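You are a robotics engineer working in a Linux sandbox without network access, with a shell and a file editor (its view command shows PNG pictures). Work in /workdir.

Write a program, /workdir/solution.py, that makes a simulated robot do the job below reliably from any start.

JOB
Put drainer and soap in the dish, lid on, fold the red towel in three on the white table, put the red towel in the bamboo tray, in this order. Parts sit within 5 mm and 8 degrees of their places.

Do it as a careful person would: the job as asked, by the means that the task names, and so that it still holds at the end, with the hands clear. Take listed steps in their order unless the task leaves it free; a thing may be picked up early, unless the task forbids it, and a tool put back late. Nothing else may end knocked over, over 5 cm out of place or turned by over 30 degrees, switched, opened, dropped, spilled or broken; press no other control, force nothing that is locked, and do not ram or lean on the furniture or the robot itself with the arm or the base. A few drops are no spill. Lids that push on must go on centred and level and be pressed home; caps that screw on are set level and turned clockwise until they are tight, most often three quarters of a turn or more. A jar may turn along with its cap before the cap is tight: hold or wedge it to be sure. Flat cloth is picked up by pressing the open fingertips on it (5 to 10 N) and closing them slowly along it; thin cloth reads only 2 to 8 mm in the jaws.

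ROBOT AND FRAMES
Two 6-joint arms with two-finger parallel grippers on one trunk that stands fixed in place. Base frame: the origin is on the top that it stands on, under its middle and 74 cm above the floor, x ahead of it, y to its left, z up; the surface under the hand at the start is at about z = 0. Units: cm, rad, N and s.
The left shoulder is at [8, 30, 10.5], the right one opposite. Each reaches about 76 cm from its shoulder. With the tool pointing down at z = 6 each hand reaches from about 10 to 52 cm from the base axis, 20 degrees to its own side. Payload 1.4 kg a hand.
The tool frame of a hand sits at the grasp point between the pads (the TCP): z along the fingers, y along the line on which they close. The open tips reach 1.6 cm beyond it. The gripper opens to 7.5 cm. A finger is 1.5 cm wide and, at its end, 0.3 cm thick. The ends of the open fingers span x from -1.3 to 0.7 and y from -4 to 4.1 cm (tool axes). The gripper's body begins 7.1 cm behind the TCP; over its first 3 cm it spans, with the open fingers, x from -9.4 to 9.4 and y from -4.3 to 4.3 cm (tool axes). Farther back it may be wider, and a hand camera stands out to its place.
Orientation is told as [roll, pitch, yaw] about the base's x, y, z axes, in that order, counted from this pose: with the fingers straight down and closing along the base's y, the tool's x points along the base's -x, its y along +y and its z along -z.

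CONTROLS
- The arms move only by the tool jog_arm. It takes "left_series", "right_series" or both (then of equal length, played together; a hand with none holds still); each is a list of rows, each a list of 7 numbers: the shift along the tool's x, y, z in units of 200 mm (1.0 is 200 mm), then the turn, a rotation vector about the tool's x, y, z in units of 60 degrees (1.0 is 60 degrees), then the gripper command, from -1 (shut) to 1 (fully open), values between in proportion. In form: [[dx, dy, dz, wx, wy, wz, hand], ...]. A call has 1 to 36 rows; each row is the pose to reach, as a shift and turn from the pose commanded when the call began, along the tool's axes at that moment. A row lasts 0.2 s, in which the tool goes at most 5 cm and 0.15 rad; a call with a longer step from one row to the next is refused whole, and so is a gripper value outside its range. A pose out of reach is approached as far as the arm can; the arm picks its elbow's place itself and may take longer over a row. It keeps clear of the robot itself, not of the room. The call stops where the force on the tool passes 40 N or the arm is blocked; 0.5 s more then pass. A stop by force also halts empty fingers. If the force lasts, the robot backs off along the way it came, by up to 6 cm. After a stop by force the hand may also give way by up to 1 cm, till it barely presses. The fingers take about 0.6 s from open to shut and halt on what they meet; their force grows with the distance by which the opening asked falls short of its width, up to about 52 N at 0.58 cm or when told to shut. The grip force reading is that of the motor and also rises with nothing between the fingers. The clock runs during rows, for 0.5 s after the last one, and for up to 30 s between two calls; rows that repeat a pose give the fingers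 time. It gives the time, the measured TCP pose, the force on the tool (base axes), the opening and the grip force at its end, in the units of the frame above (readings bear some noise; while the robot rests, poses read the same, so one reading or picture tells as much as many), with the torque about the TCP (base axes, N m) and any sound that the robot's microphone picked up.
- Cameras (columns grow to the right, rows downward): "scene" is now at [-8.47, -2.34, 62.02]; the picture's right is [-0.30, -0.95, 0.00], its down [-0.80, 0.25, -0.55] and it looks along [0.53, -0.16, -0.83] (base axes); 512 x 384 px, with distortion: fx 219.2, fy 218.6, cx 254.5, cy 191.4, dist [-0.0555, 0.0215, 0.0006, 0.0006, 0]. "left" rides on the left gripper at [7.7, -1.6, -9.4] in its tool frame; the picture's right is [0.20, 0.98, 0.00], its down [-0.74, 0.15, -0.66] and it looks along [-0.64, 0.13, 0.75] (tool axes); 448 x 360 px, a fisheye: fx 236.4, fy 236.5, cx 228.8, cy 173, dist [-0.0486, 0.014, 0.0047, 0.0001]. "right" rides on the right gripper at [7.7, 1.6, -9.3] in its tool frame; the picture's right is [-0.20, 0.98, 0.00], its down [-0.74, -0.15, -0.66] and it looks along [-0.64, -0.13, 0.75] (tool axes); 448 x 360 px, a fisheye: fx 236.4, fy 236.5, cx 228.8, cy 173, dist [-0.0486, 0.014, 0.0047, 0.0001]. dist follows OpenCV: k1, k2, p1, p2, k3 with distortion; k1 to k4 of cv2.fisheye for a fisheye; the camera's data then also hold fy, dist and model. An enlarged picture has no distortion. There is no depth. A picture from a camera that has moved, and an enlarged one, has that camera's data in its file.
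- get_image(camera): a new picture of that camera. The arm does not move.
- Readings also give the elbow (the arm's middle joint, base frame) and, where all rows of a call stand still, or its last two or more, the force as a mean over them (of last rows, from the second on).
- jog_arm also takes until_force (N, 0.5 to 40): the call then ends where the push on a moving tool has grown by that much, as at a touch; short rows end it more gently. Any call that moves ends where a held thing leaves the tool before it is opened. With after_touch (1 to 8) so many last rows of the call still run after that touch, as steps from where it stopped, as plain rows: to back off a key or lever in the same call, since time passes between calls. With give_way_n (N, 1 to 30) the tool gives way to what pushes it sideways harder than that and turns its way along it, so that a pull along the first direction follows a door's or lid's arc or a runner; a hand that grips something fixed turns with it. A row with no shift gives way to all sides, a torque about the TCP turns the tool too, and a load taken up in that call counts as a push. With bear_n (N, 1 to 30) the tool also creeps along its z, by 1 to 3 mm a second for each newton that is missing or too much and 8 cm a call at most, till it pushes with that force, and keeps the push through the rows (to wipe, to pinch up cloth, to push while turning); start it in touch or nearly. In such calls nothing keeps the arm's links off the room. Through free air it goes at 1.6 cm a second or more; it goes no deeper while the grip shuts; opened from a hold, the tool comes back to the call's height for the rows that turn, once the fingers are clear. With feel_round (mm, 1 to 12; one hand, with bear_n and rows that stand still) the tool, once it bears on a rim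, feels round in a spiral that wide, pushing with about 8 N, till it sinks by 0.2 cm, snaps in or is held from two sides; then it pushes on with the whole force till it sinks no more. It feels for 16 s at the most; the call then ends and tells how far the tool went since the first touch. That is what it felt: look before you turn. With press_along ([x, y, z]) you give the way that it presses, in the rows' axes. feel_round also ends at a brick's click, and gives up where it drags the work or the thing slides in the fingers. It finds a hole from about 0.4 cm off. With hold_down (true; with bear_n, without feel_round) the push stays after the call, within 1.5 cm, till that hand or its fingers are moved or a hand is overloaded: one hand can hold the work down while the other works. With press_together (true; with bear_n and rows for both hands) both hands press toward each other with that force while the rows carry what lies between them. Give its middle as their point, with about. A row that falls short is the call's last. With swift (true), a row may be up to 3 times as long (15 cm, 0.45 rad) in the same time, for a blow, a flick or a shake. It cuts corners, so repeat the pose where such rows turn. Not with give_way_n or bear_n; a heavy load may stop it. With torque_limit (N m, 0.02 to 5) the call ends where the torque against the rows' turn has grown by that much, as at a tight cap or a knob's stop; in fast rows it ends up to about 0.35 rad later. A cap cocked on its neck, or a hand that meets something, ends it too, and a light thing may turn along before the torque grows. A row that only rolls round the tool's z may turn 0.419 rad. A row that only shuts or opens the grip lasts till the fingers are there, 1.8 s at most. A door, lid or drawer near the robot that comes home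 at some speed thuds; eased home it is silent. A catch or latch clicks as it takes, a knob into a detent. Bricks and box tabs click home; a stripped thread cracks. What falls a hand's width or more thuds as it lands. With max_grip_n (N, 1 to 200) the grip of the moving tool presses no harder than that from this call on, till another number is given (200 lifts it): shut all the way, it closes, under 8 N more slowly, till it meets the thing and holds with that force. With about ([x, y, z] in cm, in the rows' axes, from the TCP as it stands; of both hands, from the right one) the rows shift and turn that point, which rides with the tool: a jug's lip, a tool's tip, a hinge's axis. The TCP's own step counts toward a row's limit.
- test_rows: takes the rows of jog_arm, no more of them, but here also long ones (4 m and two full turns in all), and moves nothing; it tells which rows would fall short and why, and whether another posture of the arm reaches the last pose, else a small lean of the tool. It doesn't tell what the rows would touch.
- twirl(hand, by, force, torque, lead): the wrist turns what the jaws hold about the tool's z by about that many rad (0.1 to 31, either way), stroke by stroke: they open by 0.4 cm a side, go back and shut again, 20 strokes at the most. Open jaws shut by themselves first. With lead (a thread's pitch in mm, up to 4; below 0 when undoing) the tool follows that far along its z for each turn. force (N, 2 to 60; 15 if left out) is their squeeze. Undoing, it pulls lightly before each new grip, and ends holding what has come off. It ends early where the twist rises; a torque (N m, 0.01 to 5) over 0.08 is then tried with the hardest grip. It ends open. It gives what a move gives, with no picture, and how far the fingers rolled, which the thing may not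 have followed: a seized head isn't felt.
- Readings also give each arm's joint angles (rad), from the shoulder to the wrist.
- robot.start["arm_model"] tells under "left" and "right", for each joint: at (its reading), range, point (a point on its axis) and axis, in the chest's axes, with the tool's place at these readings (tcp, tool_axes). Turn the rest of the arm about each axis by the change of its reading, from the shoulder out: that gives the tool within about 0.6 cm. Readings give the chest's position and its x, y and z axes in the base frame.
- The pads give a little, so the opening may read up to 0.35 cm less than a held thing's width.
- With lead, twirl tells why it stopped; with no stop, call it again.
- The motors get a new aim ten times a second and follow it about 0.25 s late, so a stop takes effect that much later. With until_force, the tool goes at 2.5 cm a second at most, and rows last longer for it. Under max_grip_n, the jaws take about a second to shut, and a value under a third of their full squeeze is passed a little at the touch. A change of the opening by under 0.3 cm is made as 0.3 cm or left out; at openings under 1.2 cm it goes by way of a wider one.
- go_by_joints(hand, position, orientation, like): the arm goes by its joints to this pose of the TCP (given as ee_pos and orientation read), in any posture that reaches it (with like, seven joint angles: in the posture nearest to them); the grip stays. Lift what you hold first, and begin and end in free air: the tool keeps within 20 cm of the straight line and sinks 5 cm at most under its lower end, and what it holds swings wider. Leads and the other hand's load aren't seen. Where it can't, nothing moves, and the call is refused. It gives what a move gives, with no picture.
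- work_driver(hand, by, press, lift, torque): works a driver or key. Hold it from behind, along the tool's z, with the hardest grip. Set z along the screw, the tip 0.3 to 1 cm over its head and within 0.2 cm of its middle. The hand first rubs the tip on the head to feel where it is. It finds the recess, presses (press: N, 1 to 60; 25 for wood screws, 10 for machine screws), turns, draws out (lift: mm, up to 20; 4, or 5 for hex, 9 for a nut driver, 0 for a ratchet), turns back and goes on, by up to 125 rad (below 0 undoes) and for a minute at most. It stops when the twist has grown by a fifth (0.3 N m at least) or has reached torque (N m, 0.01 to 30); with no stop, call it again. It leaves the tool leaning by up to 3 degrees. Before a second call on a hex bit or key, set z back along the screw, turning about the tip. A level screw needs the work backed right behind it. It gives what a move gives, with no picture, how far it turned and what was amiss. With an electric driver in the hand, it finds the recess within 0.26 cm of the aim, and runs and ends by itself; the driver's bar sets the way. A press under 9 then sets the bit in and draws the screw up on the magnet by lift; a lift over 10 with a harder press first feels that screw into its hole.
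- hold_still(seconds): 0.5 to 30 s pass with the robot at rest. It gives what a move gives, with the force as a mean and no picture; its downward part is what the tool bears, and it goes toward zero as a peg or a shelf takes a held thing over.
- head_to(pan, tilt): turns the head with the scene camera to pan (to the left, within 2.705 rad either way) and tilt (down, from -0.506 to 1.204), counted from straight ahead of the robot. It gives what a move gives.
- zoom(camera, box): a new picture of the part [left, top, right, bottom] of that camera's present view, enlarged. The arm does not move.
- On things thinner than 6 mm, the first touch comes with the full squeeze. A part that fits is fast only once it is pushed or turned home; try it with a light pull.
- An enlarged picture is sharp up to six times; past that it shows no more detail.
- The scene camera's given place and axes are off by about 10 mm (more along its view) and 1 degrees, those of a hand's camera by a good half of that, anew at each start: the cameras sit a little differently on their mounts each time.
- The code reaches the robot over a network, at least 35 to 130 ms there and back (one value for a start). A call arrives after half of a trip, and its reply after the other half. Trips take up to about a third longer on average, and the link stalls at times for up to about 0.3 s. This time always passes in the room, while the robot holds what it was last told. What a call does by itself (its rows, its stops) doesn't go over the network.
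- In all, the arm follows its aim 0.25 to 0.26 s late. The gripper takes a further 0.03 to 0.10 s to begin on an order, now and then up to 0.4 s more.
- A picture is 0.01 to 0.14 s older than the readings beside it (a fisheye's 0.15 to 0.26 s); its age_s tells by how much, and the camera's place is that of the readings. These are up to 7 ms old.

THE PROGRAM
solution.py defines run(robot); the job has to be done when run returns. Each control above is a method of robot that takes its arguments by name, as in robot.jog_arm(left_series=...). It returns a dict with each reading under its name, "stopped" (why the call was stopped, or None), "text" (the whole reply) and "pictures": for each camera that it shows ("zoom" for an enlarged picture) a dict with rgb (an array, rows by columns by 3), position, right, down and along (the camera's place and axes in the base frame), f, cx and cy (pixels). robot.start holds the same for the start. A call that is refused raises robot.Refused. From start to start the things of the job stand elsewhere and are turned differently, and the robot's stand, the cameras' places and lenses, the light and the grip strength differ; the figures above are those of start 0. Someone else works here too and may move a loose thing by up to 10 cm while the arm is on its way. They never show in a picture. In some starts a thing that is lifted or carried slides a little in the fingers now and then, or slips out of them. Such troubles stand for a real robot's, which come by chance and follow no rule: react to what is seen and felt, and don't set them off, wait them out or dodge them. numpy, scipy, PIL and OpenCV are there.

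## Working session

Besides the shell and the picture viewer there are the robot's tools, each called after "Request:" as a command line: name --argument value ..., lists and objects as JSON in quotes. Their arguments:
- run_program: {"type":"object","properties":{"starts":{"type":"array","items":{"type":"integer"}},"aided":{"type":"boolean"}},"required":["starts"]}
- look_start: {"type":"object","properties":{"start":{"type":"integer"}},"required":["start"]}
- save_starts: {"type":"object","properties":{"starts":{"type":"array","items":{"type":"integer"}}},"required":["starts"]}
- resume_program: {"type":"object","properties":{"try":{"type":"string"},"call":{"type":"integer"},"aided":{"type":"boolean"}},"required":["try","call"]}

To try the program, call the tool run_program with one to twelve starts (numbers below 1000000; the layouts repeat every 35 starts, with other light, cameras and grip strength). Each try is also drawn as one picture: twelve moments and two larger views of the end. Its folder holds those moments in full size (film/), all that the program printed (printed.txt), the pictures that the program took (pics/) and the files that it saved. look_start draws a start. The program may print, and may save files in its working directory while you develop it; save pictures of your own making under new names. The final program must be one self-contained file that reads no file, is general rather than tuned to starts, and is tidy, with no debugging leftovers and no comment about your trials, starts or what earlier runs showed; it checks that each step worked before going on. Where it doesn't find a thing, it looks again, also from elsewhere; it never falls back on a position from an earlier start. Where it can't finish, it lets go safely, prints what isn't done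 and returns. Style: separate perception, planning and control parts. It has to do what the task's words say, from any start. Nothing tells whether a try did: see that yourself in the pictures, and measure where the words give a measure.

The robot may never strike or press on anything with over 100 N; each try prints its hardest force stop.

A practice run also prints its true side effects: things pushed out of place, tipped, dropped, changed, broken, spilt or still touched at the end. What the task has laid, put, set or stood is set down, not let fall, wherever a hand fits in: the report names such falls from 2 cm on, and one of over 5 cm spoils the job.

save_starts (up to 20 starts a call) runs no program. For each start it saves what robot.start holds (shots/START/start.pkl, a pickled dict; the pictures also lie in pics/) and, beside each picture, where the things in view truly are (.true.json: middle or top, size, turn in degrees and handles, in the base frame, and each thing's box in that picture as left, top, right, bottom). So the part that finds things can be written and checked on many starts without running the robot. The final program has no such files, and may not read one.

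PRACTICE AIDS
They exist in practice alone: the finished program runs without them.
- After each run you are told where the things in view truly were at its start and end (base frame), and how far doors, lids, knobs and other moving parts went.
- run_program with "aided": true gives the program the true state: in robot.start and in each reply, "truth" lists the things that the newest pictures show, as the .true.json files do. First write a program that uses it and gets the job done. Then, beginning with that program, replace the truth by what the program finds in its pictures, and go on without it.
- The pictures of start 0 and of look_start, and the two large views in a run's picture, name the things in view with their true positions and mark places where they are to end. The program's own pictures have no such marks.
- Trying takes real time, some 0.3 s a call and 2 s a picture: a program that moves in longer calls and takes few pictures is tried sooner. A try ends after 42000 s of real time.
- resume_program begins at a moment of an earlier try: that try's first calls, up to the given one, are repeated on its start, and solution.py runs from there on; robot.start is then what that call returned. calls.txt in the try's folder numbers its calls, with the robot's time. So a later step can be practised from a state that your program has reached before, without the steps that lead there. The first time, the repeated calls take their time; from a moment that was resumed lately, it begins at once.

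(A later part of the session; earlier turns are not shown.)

Request:
run_program --starts '[420,421,422,423,426,427,430,433,440,445,446,449]' --aided true

```text
start 420: the program ran to its end; ended at 399 s after 238 calls; force stops 0; side effects: none; picture: runs/042_start420/film.png
truly, at the start (base frame, cm): teal soap dish middle [36.2, -34.8, 0.7], turned 57.0 degrees; slatted soap drainer middle [46.4, -19.6, 0.7], turned 160.0 degrees; purple soap bar middle [35.4, -11.2, 1.0], turned -110.0 degrees; teal china lid middle [18.6, -16.9, 3.2], turned -149.0 degrees; red towel middle [43.0, 4.0, 1.8], its own corners [[56.0, 10.4, 0.3], [40.1, 10.7, 0.3], [22.4, 2.6, 0.5], [48.8, -9.4, 0.3]], 33% lying open; white table top [31.8, 7.7, 0.0], turned 76.0 degrees; bamboo tray inside top [47.2, 46.7, 0.6], turned 97.0 degrees; bamboo tray middle [47.2, 46.7, 1.4], turned 97.0 degrees
truly, at the end (base frame, cm): teal soap dish middle [35.5, -34.4, 0.7], turned 57.0 degrees; teal china lid middle [35.6, -34.4, 3.7], turned -123.0 degrees; red towel middle [30.3, 2.6, 1.5], its own corners [[50.9, -2.5, 0.3], [43.0, -1.7, 0.3], [29.9, 13.9, 0.3], [11.7, -1.5, 0.4]], 36% lying open; white table top [31.8, 7.7, 0.0], turned 76.0 degrees; bamboo tray inside top [47.2, 46.7, 0.6], turned 97.0 degrees

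start 421: the program ran to its end; ended at 422 s after 263 calls; force stops 0; side effects: none; picture: runs/042_start421/film.png
truly, at the start (base frame, cm): teal soap dish middle [29.5, -15.7, 0.7], turned 160.0 degrees; slatted soap drainer middle [28.7, 4.7, 0.7], turned 119.0 degrees; purple soap bar middle [47.3, -7.7, 1.0], turned 30.0 degrees; teal china lid middle [14.7, 13.3, 3.2], turned -87.0 degrees; red towel middle [52.7, 8.2, 2.0], its own corners [[66.3, 2.8, 0.7], [55.3, 14.6, 0.3], [37.9, 21.7, 1.7], [48.6, -3.7, 0.3]], 29% lying open; white table top [45.7, 22.0, 0.0], turned 32.0 degrees; bamboo tray inside top [78.5, 42.1, 0.6], turned 44.0 degrees; bamboo tray middle [78.5, 42.1, 1.4], turned 44.0 degrees
truly, at the end (base frame, cm): teal soap dish middle [29.7, -15.2, 0.7], turned 160.0 degrees; teal china lid middle [29.6, -14.9, 3.7], turned -20.0 degrees; red towel middle [60.3, 12.5, 1.8], its own corners [[52.0, 27.4, 0.9], [52.9, -0.4, 0.9], [66.7, -2.0, 0.9], [67.9, 27.4, 0.9]], 34% lying open; white table top [45.7, 22.0, 0.0], turned 32.0 degrees; bamboo tray inside top [59.8, 13.4, 0.6], turned -3.0 degrees

start 422: the program ran to its end; ended at 520 s after 307 calls; force stops 0; side effects: none; picture: runs/042_start422/film.png
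truly, at the start (base frame, cm): teal soap dish middle [20.4, -21.2, 0.7], turned -87.0 degrees; slatted soap drainer middle [21.9, 5.6, 0.7], turned 129.0 degrees; purple soap bar middle [42.7, -1.4, 1.0], turned -75.0 degrees; teal china lid middle [10.0, -7.6, 3.2], turned -128.0 degrees; red towel middle [35.0, 20.1, 2.0], its own corners [[46.5, 28.5, 2.3], [32.3, 26.8, 0.3], [16.9, 23.0, 4.4], [39.8, 7.5, 0.3]], 29% lying open; white table top [27.0, 24.4, 0.0], turned 56.0 degrees; bamboo tray inside top [55.7, 54.8, 0.6], turned 52.0 degrees; bamboo tray middle [55.7, 54.8, 1.4], turned 52.0 degrees
truly, at the end (base frame, cm): teal soap dish middle [20.3, -21.2, 0.7], turned -87.0 degrees; teal china lid middle [20.2, -21.4, 3.7], turned -87.0 degrees; red towel middle [29.9, 36.6, 1.4], its own corners [[18.3, 48.7, 0.9], [26.2, 20.8, 0.9], [40.9, 23.7, 1.7], [34.6, 52.5, 0.9]], 36% lying open; white table top [27.0, 24.4, 0.0], turned 56.0 degrees; bamboo tray inside top [30.9, 36.3, 0.6], turned 17.0 degrees; bamboo tray middle [30.9, 36.3, 1.4], turned 17.0 degrees

start 423: the program ran to its end; ended at 583 s after 383 calls; force stops 0; side effects: none; picture: runs/042_start423/film.png
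truly, at the start (base frame, cm): teal soap dish middle [30.4, -19.6, 0.7], turned 174.0 degrees; slatted soap drainer middle [43.7, -16.0, 0.7], turned 56.0 degrees; purple soap bar middle [50.6, -0.8, 1.0], turned -154.0 degrees; teal china lid middle [48.5, -35.7, 3.2], turned 175.0 degrees; red towel middle [35.9, 7.8, 2.0], its own corners [[48.0, 16.0, 0.9], [32.0, 13.4, 0.3], [16.5, 4.5, 2.7], [43.4, -2.6, 0.3]], 29% lying open; white table top [24.8, 5.7, 0.0], turned 89.0 degrees; bamboo tray inside top [37.3, 33.7, 0.6], turned 97.0 degrees; bamboo tray middle [37.3, 33.7, 1.4], turned 97.0 degrees
truly, at the end (base frame, cm): teal soap dish middle [30.5, -18.7, 0.7], turned 173.0 degrees; teal china lid middle [30.8, -18.6, 3.7], turned 173.0 degrees; red towel middle [27.4, 41.8, 1.6], its own corners [[25.3, 26.3, 0.9], [14.9, 53.8, 1.0], [31.9, 58.3, 1.9], [39.7, 29.8, 1.0]], 39% lying open; white table top [24.8, 5.7, 0.0], turned 89.0 degrees; bamboo tray inside top [28.2, 41.9, 0.6], turned 10.0 degrees

start 426: the program ran to its end; ended at 593 s after 335 calls; force stops 0; side effects: none; picture: runs/042_start426/film.png
truly, at the start (base frame, cm): teal soap dish middle [23.3, -24.7, 0.7], turned 15.0 degrees; slatted soap drainer middle [37.9, -11.5, 0.7], turned -37.0 degrees; purple soap bar middle [50.6, 2.7, 1.0], turned 177.0 degrees; teal china lid middle [19.2, -0.2, 3.2], turned 144.0 degrees; red towel middle [32.6, 15.6, 1.9], its own corners [[47.0, 16.3, 0.9], [33.4, 22.8, 0.3], [13.4, 22.6, 0.3], [31.3, 3.1, 0.3]], 31% lying open; white table top [25.2, 21.0, 0.0], turned 59.0 degrees; bamboo tray inside top [43.1, 44.3, 0.6], turned 58.0 degrees; bamboo tray middle [43.1, 44.3, 1.4], turned 58.0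 degrees
truly, at the end (base frame, cm): teal soap dish middle [23.3, -24.6, 0.7], turned 15.0 degrees; teal china lid middle [23.3, -24.7, 3.7], turned -166.0 degrees; red towel middle [32.9, 37.8, 1.7], its own corners [[44.5, 26.7, 1.6], [33.8, 53.4, 2.4], [19.2, 46.5, 0.9], [33.5, 22.1, 0.9]], 33% lying open; white table top [25.2, 21.0, 0.0], turned 59.0 degrees; bamboo tray inside top [31.1, 38.6, 0.6], turned 23.0 degrees; bamboo tray middle [31.1, 38.6, 1.4], turned 23.0 degrees

start 427: the program ran to its end; ended at 490 s after 279 calls; force stops 0; side effects: none; picture: runs/042_start427/film.png
truly, at the start (base frame, cm): teal soap dish middle [39.5, -22.0, 0.7], turned 25.0 degrees; slatted soap drainer middle [41.2, -43.0, 0.7], turned 160.0 degrees; purple soap bar middle [53.1, -18.9, 1.0], turned 2.0 degrees; teal china lid middle [21.5, -33.6, 3.2], turned -57.0 degrees; red towel middle [34.9, -0.7, 2.0], its own corners [[47.7, 5.5, 1.0], [32.0, 5.6, 0.3], [24.2, 4.8, 2.4], [38.8, -12.7, 0.3]], 26% lying open; white table top [30.5, -0.2, 0.0], turned 87.0 degrees; bamboo tray inside top [38.9, 30.7, 0.6], turned 80.0 degrees; bamboo tray middle [38.9, 30.7, 1.4], turned 80.0 degrees
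truly, at the end (base frame, cm): teal soap dish middle [39.7, -22.4, 0.7], turned 25.0 degrees; teal china lid middle [39.7, -22.5, 3.7], turned 24.0 degrees; red towel middle [30.7, 6.2, 1.4], its own corners [[21.7, -4.0, 0.9], [35.2, 1.6, 0.3], [45.5, 12.1, 0.4], [47.0, 10.0, 3.7]], 35% lying open; white table top [30.5, -0.2, 0.0], turned 87.0 degrees; bamboo tray inside top [39.6, 40.5, 0.6], turned 81.0 degrees; bamboo tray middle [39.6, 40.5, 1.4], turned 81.0 degrees

start 430: the program ran to its end; ended at 472 s after 278 calls; force stops 0; side effects: none; picture: runs/042_start430/film.png
truly, at the start (base frame, cm): teal soap dish middle [48.6, -33.4, 0.7], turned -10.0 degrees; slatted soap drainer middle [56.7, -14.0, 0.7], turned 60.0 degrees; purple soap bar middle [52.5, 6.5, 1.0], turned -20.0 degrees; teal china lid middle [25.7, -23.4, 3.2], turned -7.0 degrees; red towel middle [33.5, 8.6, 1.9], its own corners [[41.0, 21.0, 0.5], [27.5, 12.1, 0.3], [16.9, -1.7, 2.8], [44.5, 2.0, 0.3]], 28% lying open; white table top [25.1, 8.1, 0.0], turned 100.0 degrees; bamboo tray inside top [31.0, 43.9, 0.6], turned 109.0 degrees; bamboo tray middle [31.0, 43.9, 1.4], turned 109.0 degrees; succulent middle [8.0, -56.8, 5.3], turned 100.0 degrees
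truly, at the end (base frame, cm): teal soap dish middle [48.6, -33.4, 0.7], turned -10.0 degrees; teal china lid middle [48.7, -33.6, 3.7], turned -9.0 degrees; red towel middle [22.1, -0.4, 2.1], its own corners [[25.8, -0.9, 0.3], [23.0, 1.4, 2.9], [23.8, 4.4, 0.3], [19.5, -16.3, 0.6]], 26% lying open; white table top [25.1, 8.1, 0.0], turned 100.0 degrees; bamboo tray inside top [31.0, 43.9, 0.6], turned 109.0 degrees; bamboo tray middle [31.0, 43.9, 1.4], turned 109.0 degrees

start 433: the program ran to its end; ended at 451 s after 267 calls; force stops 0; side effects: none; picture: runs/042_start433/film.png
truly, at the start (base frame, cm): teal soap dish middle [40.8, -10.2, 0.7], turned 46.0 degrees; slatted soap drainer middle [23.8, -20.0, 0.7], turned -139.0 degrees; purple soap bar middle [31.1, -2.5, 1.0], turned 8.0 degrees; teal china lid middle [24.4, 5.7, 3.2], turned -136.0 degrees; red towel middle [41.0, 24.7, 2.0], its own corners [[53.4, 22.7, 1.7], [41.3, 29.7, 0.3], [22.2, 31.5, 0.3], [39.2, 12.3, 0.5]], 31% lying open; white table top [33.5, 28.7, 0.0], turned 54.0 degrees; bamboo tray inside top [53.1, 50.0, 0.6], turned 34.0 degrees; bamboo tray middle [53.1, 50.0, 1.4], turned 34.0 degrees
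truly, at the end (base frame, cm): teal soap dish middle [40.8, -10.2, 0.7], turned 46.0 degrees; teal china lid middle [40.9, -10.2, 3.7], turned -134.0 degrees; red towel middle [19.5, 27.1, 1.6], its own corners [[32.6, 43.3, 1.3], [26.1, 36.4, 0.3], [14.6, 6.6, 0.3], [11.8, 16.8, 0.3]], 30% lying open; white table top [33.5, 28.7, 0.0], turned 54.0 degrees; bamboo tray inside top [60.7, 55.2, 0.6], turned 32.0 degrees

start 440: the program ran to its end; ended at 463 s after 277 calls; force stops 0; side effects: none; picture: runs/042_start440/film.png
truly, at the start (base frame, cm): teal soap dish middle [32.2, -30.3, 0.7], turned 65.0 degrees; slatted soap drainer middle [31.1, -15.0, 0.7], turned 143.0 degrees; purple soap bar middle [48.9, -24.0, 1.0], turned -141.0 degrees; teal china lid middle [14.5, -16.6, 3.2], turned 128.0 degrees; red towel middle [40.0, 8.0, 2.0], its own corners [[49.0, 19.9, 1.8], [35.3, 14.0, 0.3], [21.0, 0.7, 0.3], [49.7, -1.9, 0.5]], 33% lying open; white table top [25.4, 9.1, 0.0], turned 78.0 degrees; bamboo tray inside top [45.1, 45.5, 0.6], turned 69.0 degrees; bamboo tray middle [45.1, 45.5, 1.4], turned 69.0 degrees
truly, at the end (base frame, cm): teal soap dish middle [32.6, -30.5, 0.7], turned 65.0 degrees; teal china lid middle [32.7, -30.5, 3.7], turned 66.0 degrees; red towel middle [25.6, 0.1, 1.7], its own corners [[40.6, 1.8, 0.8], [29.7, -14.6, 1.1], [18.6, -9.0, 0.9], [32.8, -5.1, 0.8]], 31% lying open; white table top [25.4, 9.1, 0.0], turned 78.0 degrees; bamboo tray inside top [45.1, 45.5, 0.6], turned 69.0 degrees

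start 445: the program ran to its end; ended at 559 s after 336 calls; force stops 0; side effects: none; picture: runs/042_start445/film.png
truly, at the start (base frame, cm): teal soap dish middle [40.1, -33.0, 0.7], turned -32.0 degrees; slatted soap drainer middle [50.9, -3.3, 0.7], turned -68.0 degrees; purple soap bar middle [40.4, -15.5, 1.0], turned -3.0 degrees; teal china lid middle [23.5, -23.4, 3.2], turned -118.0 degrees; red towel middle [36.5, 8.3, 1.9], its own corners [[47.4, 16.9, 0.3], [32.1, 13.7, 0.3], [26.8, 10.2, 3.6], [44.5, -2.5, 0.3]], 28% lying open; white table top [26.9, 9.5, 0.0], turned 84.0 degrees; bamboo tray inside top [39.4, 36.4, 0.6], turned 84.0 degrees; bamboo tray middle [39.4, 36.4, 1.4], turned 84.0 degrees
truly, at the end (base frame, cm): teal soap dish middle [40.3, -32.7, 0.7], turned -33.0 degrees; teal china lid middle [40.5, -32.7, 3.7], turned 147.0 degrees; red towel middle [31.2, 30.1, 1.6], its own corners [[36.6, 46.2, 0.9], [42.6, 17.3, 1.2], [30.3, 14.8, 0.9], [17.7, 39.7, 1.0]], 35% lying open; white table top [26.9, 9.5, 0.0], turned 84.0 degrees; bamboo tray inside top [30.4, 30.5, 0.6], turned 16.0 degrees; bamboo tray middle [30.4, 30.5, 1.4], turned 16.0 degrees

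start 446: the program ran to its end; ended at 377 s after 240 calls; force stops 0; side effects: none; picture: runs/042_start446/film.png
truly, at the start (base frame, cm): teal soap dish middle [26.8, 7.2, 0.7], turned 145.0 degrees; slatted soap drainer middle [42.6, -14.2, 0.7], turned -50.0 degrees; purple soap bar middle [32.8, -5.0, 1.0], turned -18.0 degrees; teal china lid middle [21.4, -15.1, 3.2], turned 0.0 degrees; red towel middle [49.5, 18.4, 2.1], its own corners [[63.7, 17.4, 0.6], [49.8, 25.3, 0.3], [42.3, 27.7, 3.6], [48.5, 5.8, 0.3]], 25% lying open; white table top [41.7, 24.4, 0.0], turned 47.0 degrees; bamboo tray inside top [70.5, 52.0, 0.6], turned 40.0 degrees; bamboo tray middle [70.5, 52.0, 1.4], turned 40.0 degrees
truly, at the end (base frame, cm): teal soap dish middle [26.8, 7.2, 0.7], turned 145.0 degrees; teal china lid middle [27.0, 7.3, 3.7], turned -35.0 degrees; red towel middle [52.4, 3.2, 1.5], its own corners [[51.4, 19.7, 0.9], [37.4, -4.8, 0.9], [51.6, -13.6, 0.9], [67.7, 11.2, 1.0]], 38% lying open; white table top [41.7, 24.4, 0.0], turned 47.0 degrees; bamboo tray inside top [52.6, 4.1, 0.6], turned -30.0 degrees

start 449: the program ran to its end; ended at 506 s after 289 calls; force stops 1, the hardest at 40 N; side effects: none; picture: runs/042_start449/film.png
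truly, at the start (base frame, cm): teal soap dish middle [38.8, -20.3, 0.7], turned 63.0 degrees; slatted soap drainer middle [46.5, -34.6, 0.7], turned -176.0 degrees; purple soap bar middle [50.8, -11.5, 1.0], turned 75.0 degrees; teal china lid middle [29.4, -39.2, 3.2], turned -87.0 degrees; red towel middle [39.7, 3.2, 2.0], its own corners [[52.5, 9.5, 0.9], [36.9, 9.7, 0.3], [29.9, 6.4, 3.1], [44.7, -8.2, 0.3]], 27% lying open; white table top [27.1, 3.9, 0.0], turned 80.0 degrees; bamboo tray inside top [40.3, 41.5, 0.6], turned 90.0 degrees; bamboo tray middle [40.3, 41.5, 1.4], turned 90.0 degrees
truly, at the end (base frame, cm): teal soap dish middle [38.8, -20.3, 0.7], turned 63.0 degrees; teal china lid middle [38.9, -20.4, 3.7], turned -117.0 degrees; red towel middle [19.1, 18.3, 1.9], its own corners [[30.7, 18.2, 1.1], [27.5, 25.1, 0.2], [20.5, 5.2, 1.0], [20.7, 12.0, 0.8]], 29% lying open; white table top [27.1, 3.9, 0.0], turned 80.0 degrees; bamboo tray inside top [40.4, 51.2, 0.6], turned 77.0 degrees
```

```bash
cd /workdir; ls; ls dev | head -150; wc -l dev/src/*.py; ls runs | tail -30
```

```text
__pycache__
dev
pics
runs
shots
solution.py
start0
cmp.py
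exp
fake.py
final.py
hand_020_0.pkl
hand_020_1.pkl
hand_020_2.pkl
heaps.pkl
hlib.py
k0.py
lag.pkl
lag2.pkl
lag3.pkl
last.sh
lib.py
maps.py
mk.sh
replay.py
rims.pkl
rlib.py
row.py
s1.py
sheet.py
sheet0.png
sheet1.png
sheet2.png
sheet3.png
spy.py
src
src_022
src_023
src_028
src_030
src_031
src_033
src_034
src_035
src_036
src_037
src_041
sub.py
sum.sh
t.png
t1.py
t10.py
t11.py
t12.py
t13.py
t14.py
t15.py
t16.py
t17.py
t18.py
t19.py
t2.png
t2.py
t20.py
t21.py
t22.py
t23.py
t24.py
t25.py
t26.py
t27.py
t28.py
t29.py
t3.py
t30.py
t31.py
t32.py
t33.py
t34.py
t35.py
t36.py
t37.py
t38.py
t39.py
t4.py
t40.py
t41.py
t42.py
t43.py
t44.py
t45.py
t46.py
t47.py
t48.py
t49.py
t5.py
t50.py
t51.py
t52.py
t53.py
t54.py
t55.py
t56.py
t57.py
t58.py
t59.py
t6.py
t60.py
t61.py
t62.py
t63.py
t64.py
t65.py
t66.py
t67.py
t68.py
t69.py
t7.py
t70.py
t71.py
t72.py
t73.py
t74.py
t75.py
t76.py
t77.py
t78.py
t79.py
t8.py
t80.py
t81.py
t82.py
t83.py
t9.py
tidy1.py
tile.py
var.sh
    24 dev/src/10_head.py
   280 dev/src/20_geom.py
   164 dev/src/30_control.py
   291 dev/src/40_percep.py
   192 dev/src/42_things.py
   166 dev/src/44_scene.py
   212 dev/src/45_towel.py
   108 dev/src/50_plan.py
   216 dev/src/52_plan_parts.py
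   368 dev/src/54_plan_towel.py
   175 dev/src/56_plan_tray.py
   321 dev/src/60_job.py
   282 dev/src/62_job_towel.py
    63 dev/src/70_run.py
  2862 total
037_start565
037_start566
037_start567
038_start560
039_start560
040_start567
041_start568
041_start569
041_start570
041_start571
041_start572
041_start573
041_start574
041_start575
041_start576
041_start577
041_start578
041_start579
042_start420
042_start421
042_start422
042_start423
042_start426
042_start427
042_start430
042_start433
042_start440
042_start445
042_start446
042_start449
```

```bash
cd /workdir/dev; cat src/62_job_towel.py
```

```text
# ======================================================================================================================
# The job: the towel
# ======================================================================================================================

class Sliding:
    """Slides the tray about by its rim, and back to where it stood."""

    def __init__(self, workplace):
        self.place, self.arms, self.eyes, self.scene = workplace, workplace.arms, workplace.eyes, workplace.scene
        self.home = None

    def slide(self, hand, grip, poses):
        if self.home is None:
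            self.home = berth_of(poses[0])
        note('slide', hand, grip[0], np.arccos(-grip[1][2, 2]), berth_of(poses[0]), berth_of(poses[-1]))
        self.place.travel(hand, reaching(hand, raised(compose(poses[0], grip), HOVER + 1), 0.3), OPEN)
        offset = find_rim(self.eyes.look(hand), poses[0], tip_of(grip))
        position, rot = compose(poses[0], grip)
        for height in (2.2, 0.0):
            self.arms.settle({hand: (position + offset + height * UP, rot, RIM_OPENING)}, shift=0.8)
        self.arms.set_jaws([hand], 0.0, max_grip_n=200)
        try:
            self.pull(hand, offset, poses)
        finally:
            self.arms.go({hand: self.arms.pose(hand)})
            self.arms.set_jaws([hand], RIM_OPENING)
            self.arms.go({hand: within_reach(hand, raised(self.arms.pose(hand), HOVER + 1))}, shift=1.5)

    def pull(self, hand, offset, poses):
        """Takes the tray along these poses, the held side just off the table; the readings are off by `offset`."""
        grip = compose(inverted((poses[0][0] + offset, poses[0][1])), self.arms.pose(hand))
        note('rim', self.arms.width(hand), grip[0])
        if abs(self.arms.width(hand) - RIM_WIDTH) > 0.5:
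            raise Failed("the fingers did not close on the tray's rim")
        path = [compose((pose[0] + offset + 0.5 * UP, pose[1]), grip) for pose in poses]
        played = self.arms.track({hand: [within_reach(hand, pose) for pose in path]}, shift=2.0, turn=0.07, ease=True)
        self.scene.poses[TRAY] = poses[-1]
        if not played:
            raise Failed("the tray has slipped or caught")
        self.arms.insist(hand, within_reach(hand, raised(path[-1], -0.3)))
        note('slid', self.arms.pose(hand)[0] - path[-1][0], rotation_vector(self.arms.pose(hand)[1] @ path[-1][1].T), self.arms.width(hand), self.arms.reading[hand + '_wrist_force'])
        self.arms.settle({hand: raised(path[-1], -0.5)})

    def astray(self):
        """How far the tray is from where it stood; a turn counts as much as it shifts the tray's ends."""
        if self.home is None:
            return 0.0
        change = way_to(self.scene, self.home)
        note('tray off', change[:2], np.degrees(change[2]))
        return max(distance(change, (0, 0)), abs(change[2]) * TRAY.half[0])

    def put_back(self):
        for good_enough in (1.5, 2.0, 2.5, 3.0, 3.5, 3.5, np.inf):
            self.place.survey((TRAY,))
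            slide = self.astray() > good_enough and slide_to(self.scene, self.home)
            if not slide:
                break
            with suppress(Failed):
                self.slide(*slide)
        if self.astray() > 4.0:
            raise Failed("the tray does not stand where it stood")


class Folding:
    """Spreads the towel, folds it in three and lays it in the tray."""

    def __init__(self, workplace, sliding):
        self.place, self.arms, self.eyes, self.scene = workplace, workplace.arms, workplace.eyes, workplace.scene
        self.sliding = sliding
        self.hold, self.yaw = None, 0.0  # how the hands hold the towel, and abreast of which heading
        self.dropped = []  # where they last let go of it
        self.folded = None  # once it is folded: the heading toward its lowest edge
        self.head = None  # where the head's camera saw it from
        self.doubted = False  # whether a hand's camera has just failed to find it

    def run(self):
        """Looks at the towel and does whatever it needs next, until it lies folded in the tray."""
        setbacks = 0
        for _ in range(32):
            try:
                towel = self.look()
                if self.stowed(towel):
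                    return
                self.advance(towel, setbacks)
                setbacks = 0
            except Failed as reason:
                note('failed', reason)
                setbacks += 1
                self.let_go()
        raise Failed("the towel does not lie folded in the tray")

    def stowed(self, towel):
        return self.folded is not None and towel.outside(self.scene.poses[TRAY]) < 0.15 and towel.is_stack(leeway=1.5)

    def advance(self, towel, setbacks):
        """Does the next step. After several setbacks in a row, it turns to other ways than the best one."""
        on_table = towel.outside(self.scene.poses[TRAY]) > 0.9
        if self.folded is not None and towel.is_stack() and on_table and setbacks < 5:
            return self.stow(towel)
        slide = on_table and setbacks < 2 and plan_clearing(self.scene)
        if slide:
            return self.sliding.slide(*slide)
        moves, self.folded = list(itertools.islice(self.options(towel), max(setbacks % 5, 1))), None
        if not moves:
            raise Failed("the towel's corners are out of reach")
        return self.fold(moves[-1]) if moves[-1].stroke is FOLD else self.spread(moves[-1])

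    def options(self, towel):
        """Ways to go on, the best first. A towel that has been lifted before is least tangled where it hung lowest."""
        loose = [corner for corner in towel.corners if distance_from(self.dropped, corner.tip) > 12]
        yield from plan_folds(towel, self.scene)
        if self.dropped:
            yield from plan_spreads(towel.straight_sides(self.dropped), self.scene, slack=2.0)
        yield from plan_spreads(towel.likely_edges(loose), self.scene)
        yield from plan_tugs(loose, self.scene)
        yield from plan_spreads(towel.open_edges(), self.scene)
        yield from plan_tugs(towel.corners, self.scene)

    def look(self):
        self.scene.poses = {shape: self.scene.poses[shape] for shape in (TRAY, LID)}
        self.place.survey((), (TRAY, LID))
        self.scene.poses[DISH] = standing(self.scene.poses[LID][0], yaw_of(self.scene.poses[LID]))
        if len(self.scene.cloth) < 10:
            raise Failed("the towel is nowhere to be seen")
        middle = (self.scene.cloth.min(0) + self.scene.cloth.max(0)) / 2
        view = self.eyes.enlarge("scene", self.eyes.look("scene"), middle + (self.scene.cloth - middle) * 1.35)
        towel, self.head = Towel(view, middle), view.position
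        keep_towel(view, towel)
        return towel

    def spread(self, move):
        self.take(move)
        self.stroke(move.site, move.stroke)
        self.release(0.0)

    def lower_edge(self, site, reach):
        marks = at_height(at_site(site, *every((-reach - 5, reach + 5), (-reach - 14, reach + 14)).T), 0.0)
        return lower_edge(self.eyes.enlarge("scene", self.eyes.look("scene"), marks), site, reach)

    def fold(self, move):
        """Lets the hanging towel's lower edge settle on the table, then lays the rest to and fro over it."""
        self.take(move)
        edge = self.touch_down(move.site)
        self.stroke(edge, FIRST_LAYER, ZIGZAG)
        settled = self.lower_edge(edge, 3.0)
        self.stroke(edge if settled is None else settled, ZIGZAG)
        self.folded = self.yaw + np.pi
        self.release(0.5)

    def touch_down(self, site):
        """Gives the site where the lower edge lands. Tries again if it lies crooked, or badly for the next step."""
        aim = site
        for tries_left in (3, 2, 1, 0):
            self.stroke(aim, TOUCH_DOWN, FIRST_LAYER + ZIGZAG)
            edge = self.lower_edge(aim, 7.0)
            if edge is not None:
                planned, actual = cost_after_fold(self.scene, np.array([site, edge]), 0.5)
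                note('touch down', planned, actual)
                if actual < planned + 3 or tries_left < 2:
                    return edge
                aim = aim + 0.6 * (site - edge)
        raise Failed("the towel's lower edge does not lie straight")

    def stow(self, towel):
        """Lays the folded towel in the tray or, if that is out of reach, fetches it."""
        middle, along, _, width = towel.box()
        across = self.folded + wrap(along + np.pi / 2 - self.folded, np.pi)
        move, slide = plan_stow(np.array([*middle, across, width - 0.5]), self.scene)
        if slide:
            return self.sliding.slide(*slide)
        self.take(move)
        self.hold.half = -distance(*(tip_of(self.arms.pose(hand)) for hand in HANDS)) / 2
        self.stroke(move.site, LAY_IN)
        self.release(0.5, 6.0)

    def take(self, move):
        """Pinches the cloth up with each hand; a hand that comes up empty, or misses a layer, tries again."""
        pinches = dict(move.pinches)
        for hand, pinch in pinches.items():
            note('pinch', hand, pinch.spot, np.arccos(-pinch.rot[2, 2]), pinch.cost)
            self.place.travel(hand, inverse(hand, *hover_pose(hand, pinch, CLOTH_HOVER)), OPEN)
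        self.hold, self.yaw = move.hold, move.yaw
        for tries_left in (2, 1, 0):
            self.arms.settle({hand: (*hover_pose(hand, pinch, 3.0 + pinch.nip.rise / 2), pinch.nip.opening)
                              for hand, pinch in pinches.items()})
            pinches = {hand: self.aimed(hand, pinch) for hand, pinch in pinches.items()}
            self.press(pinches)
            note('pressed', {hand: (tip_of(self.arms.pose(hand)) - at_height(pinch.spot, 0), self.arms.reading[hand + '_wrist_force']) for hand, pinch in pinches.items()})
            keep_hands(self.eyes, pinches, 'pressed')
            self.arms.set_jaws(pinches, 0.0)
            missed = [hand for hand, pinch in pinches.items()
                      if tries_left and pinch.nip is AT_STACK and left_lying(self.eyes.look(hand), pinch.corner)]
            note('missed', missed)
            self.arms.follow({hand: [hover_pose(hand, pinch, height) for height in (1.0, LIFTED)]
                              for hand, pinch in pinches.items()}, shift=2.5)
            for hand in pinches:
                self.arms.check_aim(hand)
            note('lifted', {hand: self.arms.width(hand) for hand in pinches})
            keep_hands(self.eyes, pinches, 'lifted')
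            pinches = {hand: pinch for hand, pinch in pinches.items()
                       if hand in missed or self.arms.width(hand) < (pinch.nip if tries_left else AT_EDGE).thickness}
            if not pinches:
                self.doubted = False
                return
        raise Failed("the fingers get no hold of the towel")

    def aimed(self, hand, pinch):
        """The pinch, moved to where the hand's own camera shows its place on the cloth."""
        view, corner, inward = self.eyes.look(hand), pinch.corner, pinch.outward + np.pi
        if corner.juts:
            tip, _, score = find_corner(view, corner.tip, corner.inward, reach=3.0 + pinch.nip.rise / 3)
            note('flat', hand, tip - corner.tip)
            tip = seen_twice(tip, view.position, corner.tip, self.head, pinch.nip.rise)
        else:
            guess = clear_of_ends(view, corner.tip, inward) if pinch.nip is AT_STACK else corner.tip
            tip, score = find_edge(view, guess, inward)
        note('aimed', hand, tip - corner.tip, score)
        if score < 0.45 and not self.doubted:
            self.doubted = True
            raise Failed("the towel is not where it was seen")
        if score < (0.75 if corner.juts else 0.45):
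            return pinch
        return replace(pinch, corner=replace(corner, tip=tip), spot=pinch.spot + tip - corner.tip)

    def press(self, pinches):
        """Sets the open fingers on the cloth; at a stack, the outer one slides under its edge before they press."""
        paths = {}
        for hand, pinch in pinches.items():
            above = self.arms.overshoot(hand, hover_pose(hand, pinch, pinch.nip.height + 1.2))
            touching = within_reach(hand, raised(above, -1.2))
            force = 4.0 if pinch.nip.slide else pinch.nip.press
            paths[hand] = [above, above, touching, pressing(hand, touching, force)]
        self.arms.follow(paths, shift=1.1, max_grip_n=200)
        goals = {hand: slid_under(hand, pinch, self.arms.pose(hand))
                 for hand, pinch in pinches.items() if pinch.nip.slide}
        if goals:
            self.arms.settle(goals, shift=0.8)
            for hand, goal in goals.items():
                self.arms.coax(hand, goal, -direction(pinches[hand].outward))
            self.arms.go({hand: pressing(hand, self.arms.aim[hand], pinches[hand].nip.press) for hand in goals})

    def stroke(self, site, legs, later=()):
        """Plays the legs of a stroke at a site, in postures from which the later ones can follow."""
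        paths = plan_stroke(self.hold, self.arms.aim, self.yaw, site, [*legs, *later], rigid_things(self.scene))
        if paths is None:
            raise Failed("the arms cannot lay the towel there")
        self.yaw = site[2]
        for leg in paths[:len(legs)]:
            played = self.arms.track(leg, shift=4.0, ease=True)
            keep_scene(self.eyes, site, 'leg')
            if not played or min(map(self.arms.width, leg)) < AT_EDGE.thickness:
                raise Failed("the towel has slipped or caught")

    def release(self, ahead, opening=5.0):
        """Opens the fingers while moving on by this share of the opening, so that none drags the cloth; lifts them."""
        hands, self.hold = list(self.hold.grips), None
        if any(self.arms.opening[hand] == 0 and self.arms.width(hand) > AT_EDGE.thickness for hand in hands):
            self.dropped = [tip_of(self.arms.pose(hand)) for hand in hands]
        ways = {hand: withdrawal(hand, self.arms.aim[hand], self.yaw, ahead * opening, rigid_things(self.scene))
                for hand in hands}
        self.arms.follow({hand: [(*pose, opening) for pose in way] for hand, way in ways.items()})
        keep_hands(self.eyes, hands, 'released')

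    def let_go(self):
        """After a mishap: lays down whatever the fingers still hold, as flat as it will go."""
        if self.hold is None:
            return
        if self.hold.half < 0:
            self.hold, self.yaw = self.hold.turned_round(), wrap(self.yaw + np.pi)
        for rank in RANKS:
            tips = np.array([tip_of(self.arms.pose(hand)) for hand in self.hold.grips])
            if tips[:, 2].max() < 8:
                break
            slack = replace(self.hold, half=0.4 * distance(tips[0], tips[-1]), hanging=LOOSE, landing=LOOSE)
            site = spread_sites(self.scene)[rank]
            for leg in plan_stroke(slack, self.arms.aim, self.yaw, site, SPREAD, rigid_things(self.scene)) or ():
                self.yaw = site[2]
                if not self.arms.follow(leg, shift=4.0, ease=True):
                    break
        self.release(0.0)
```

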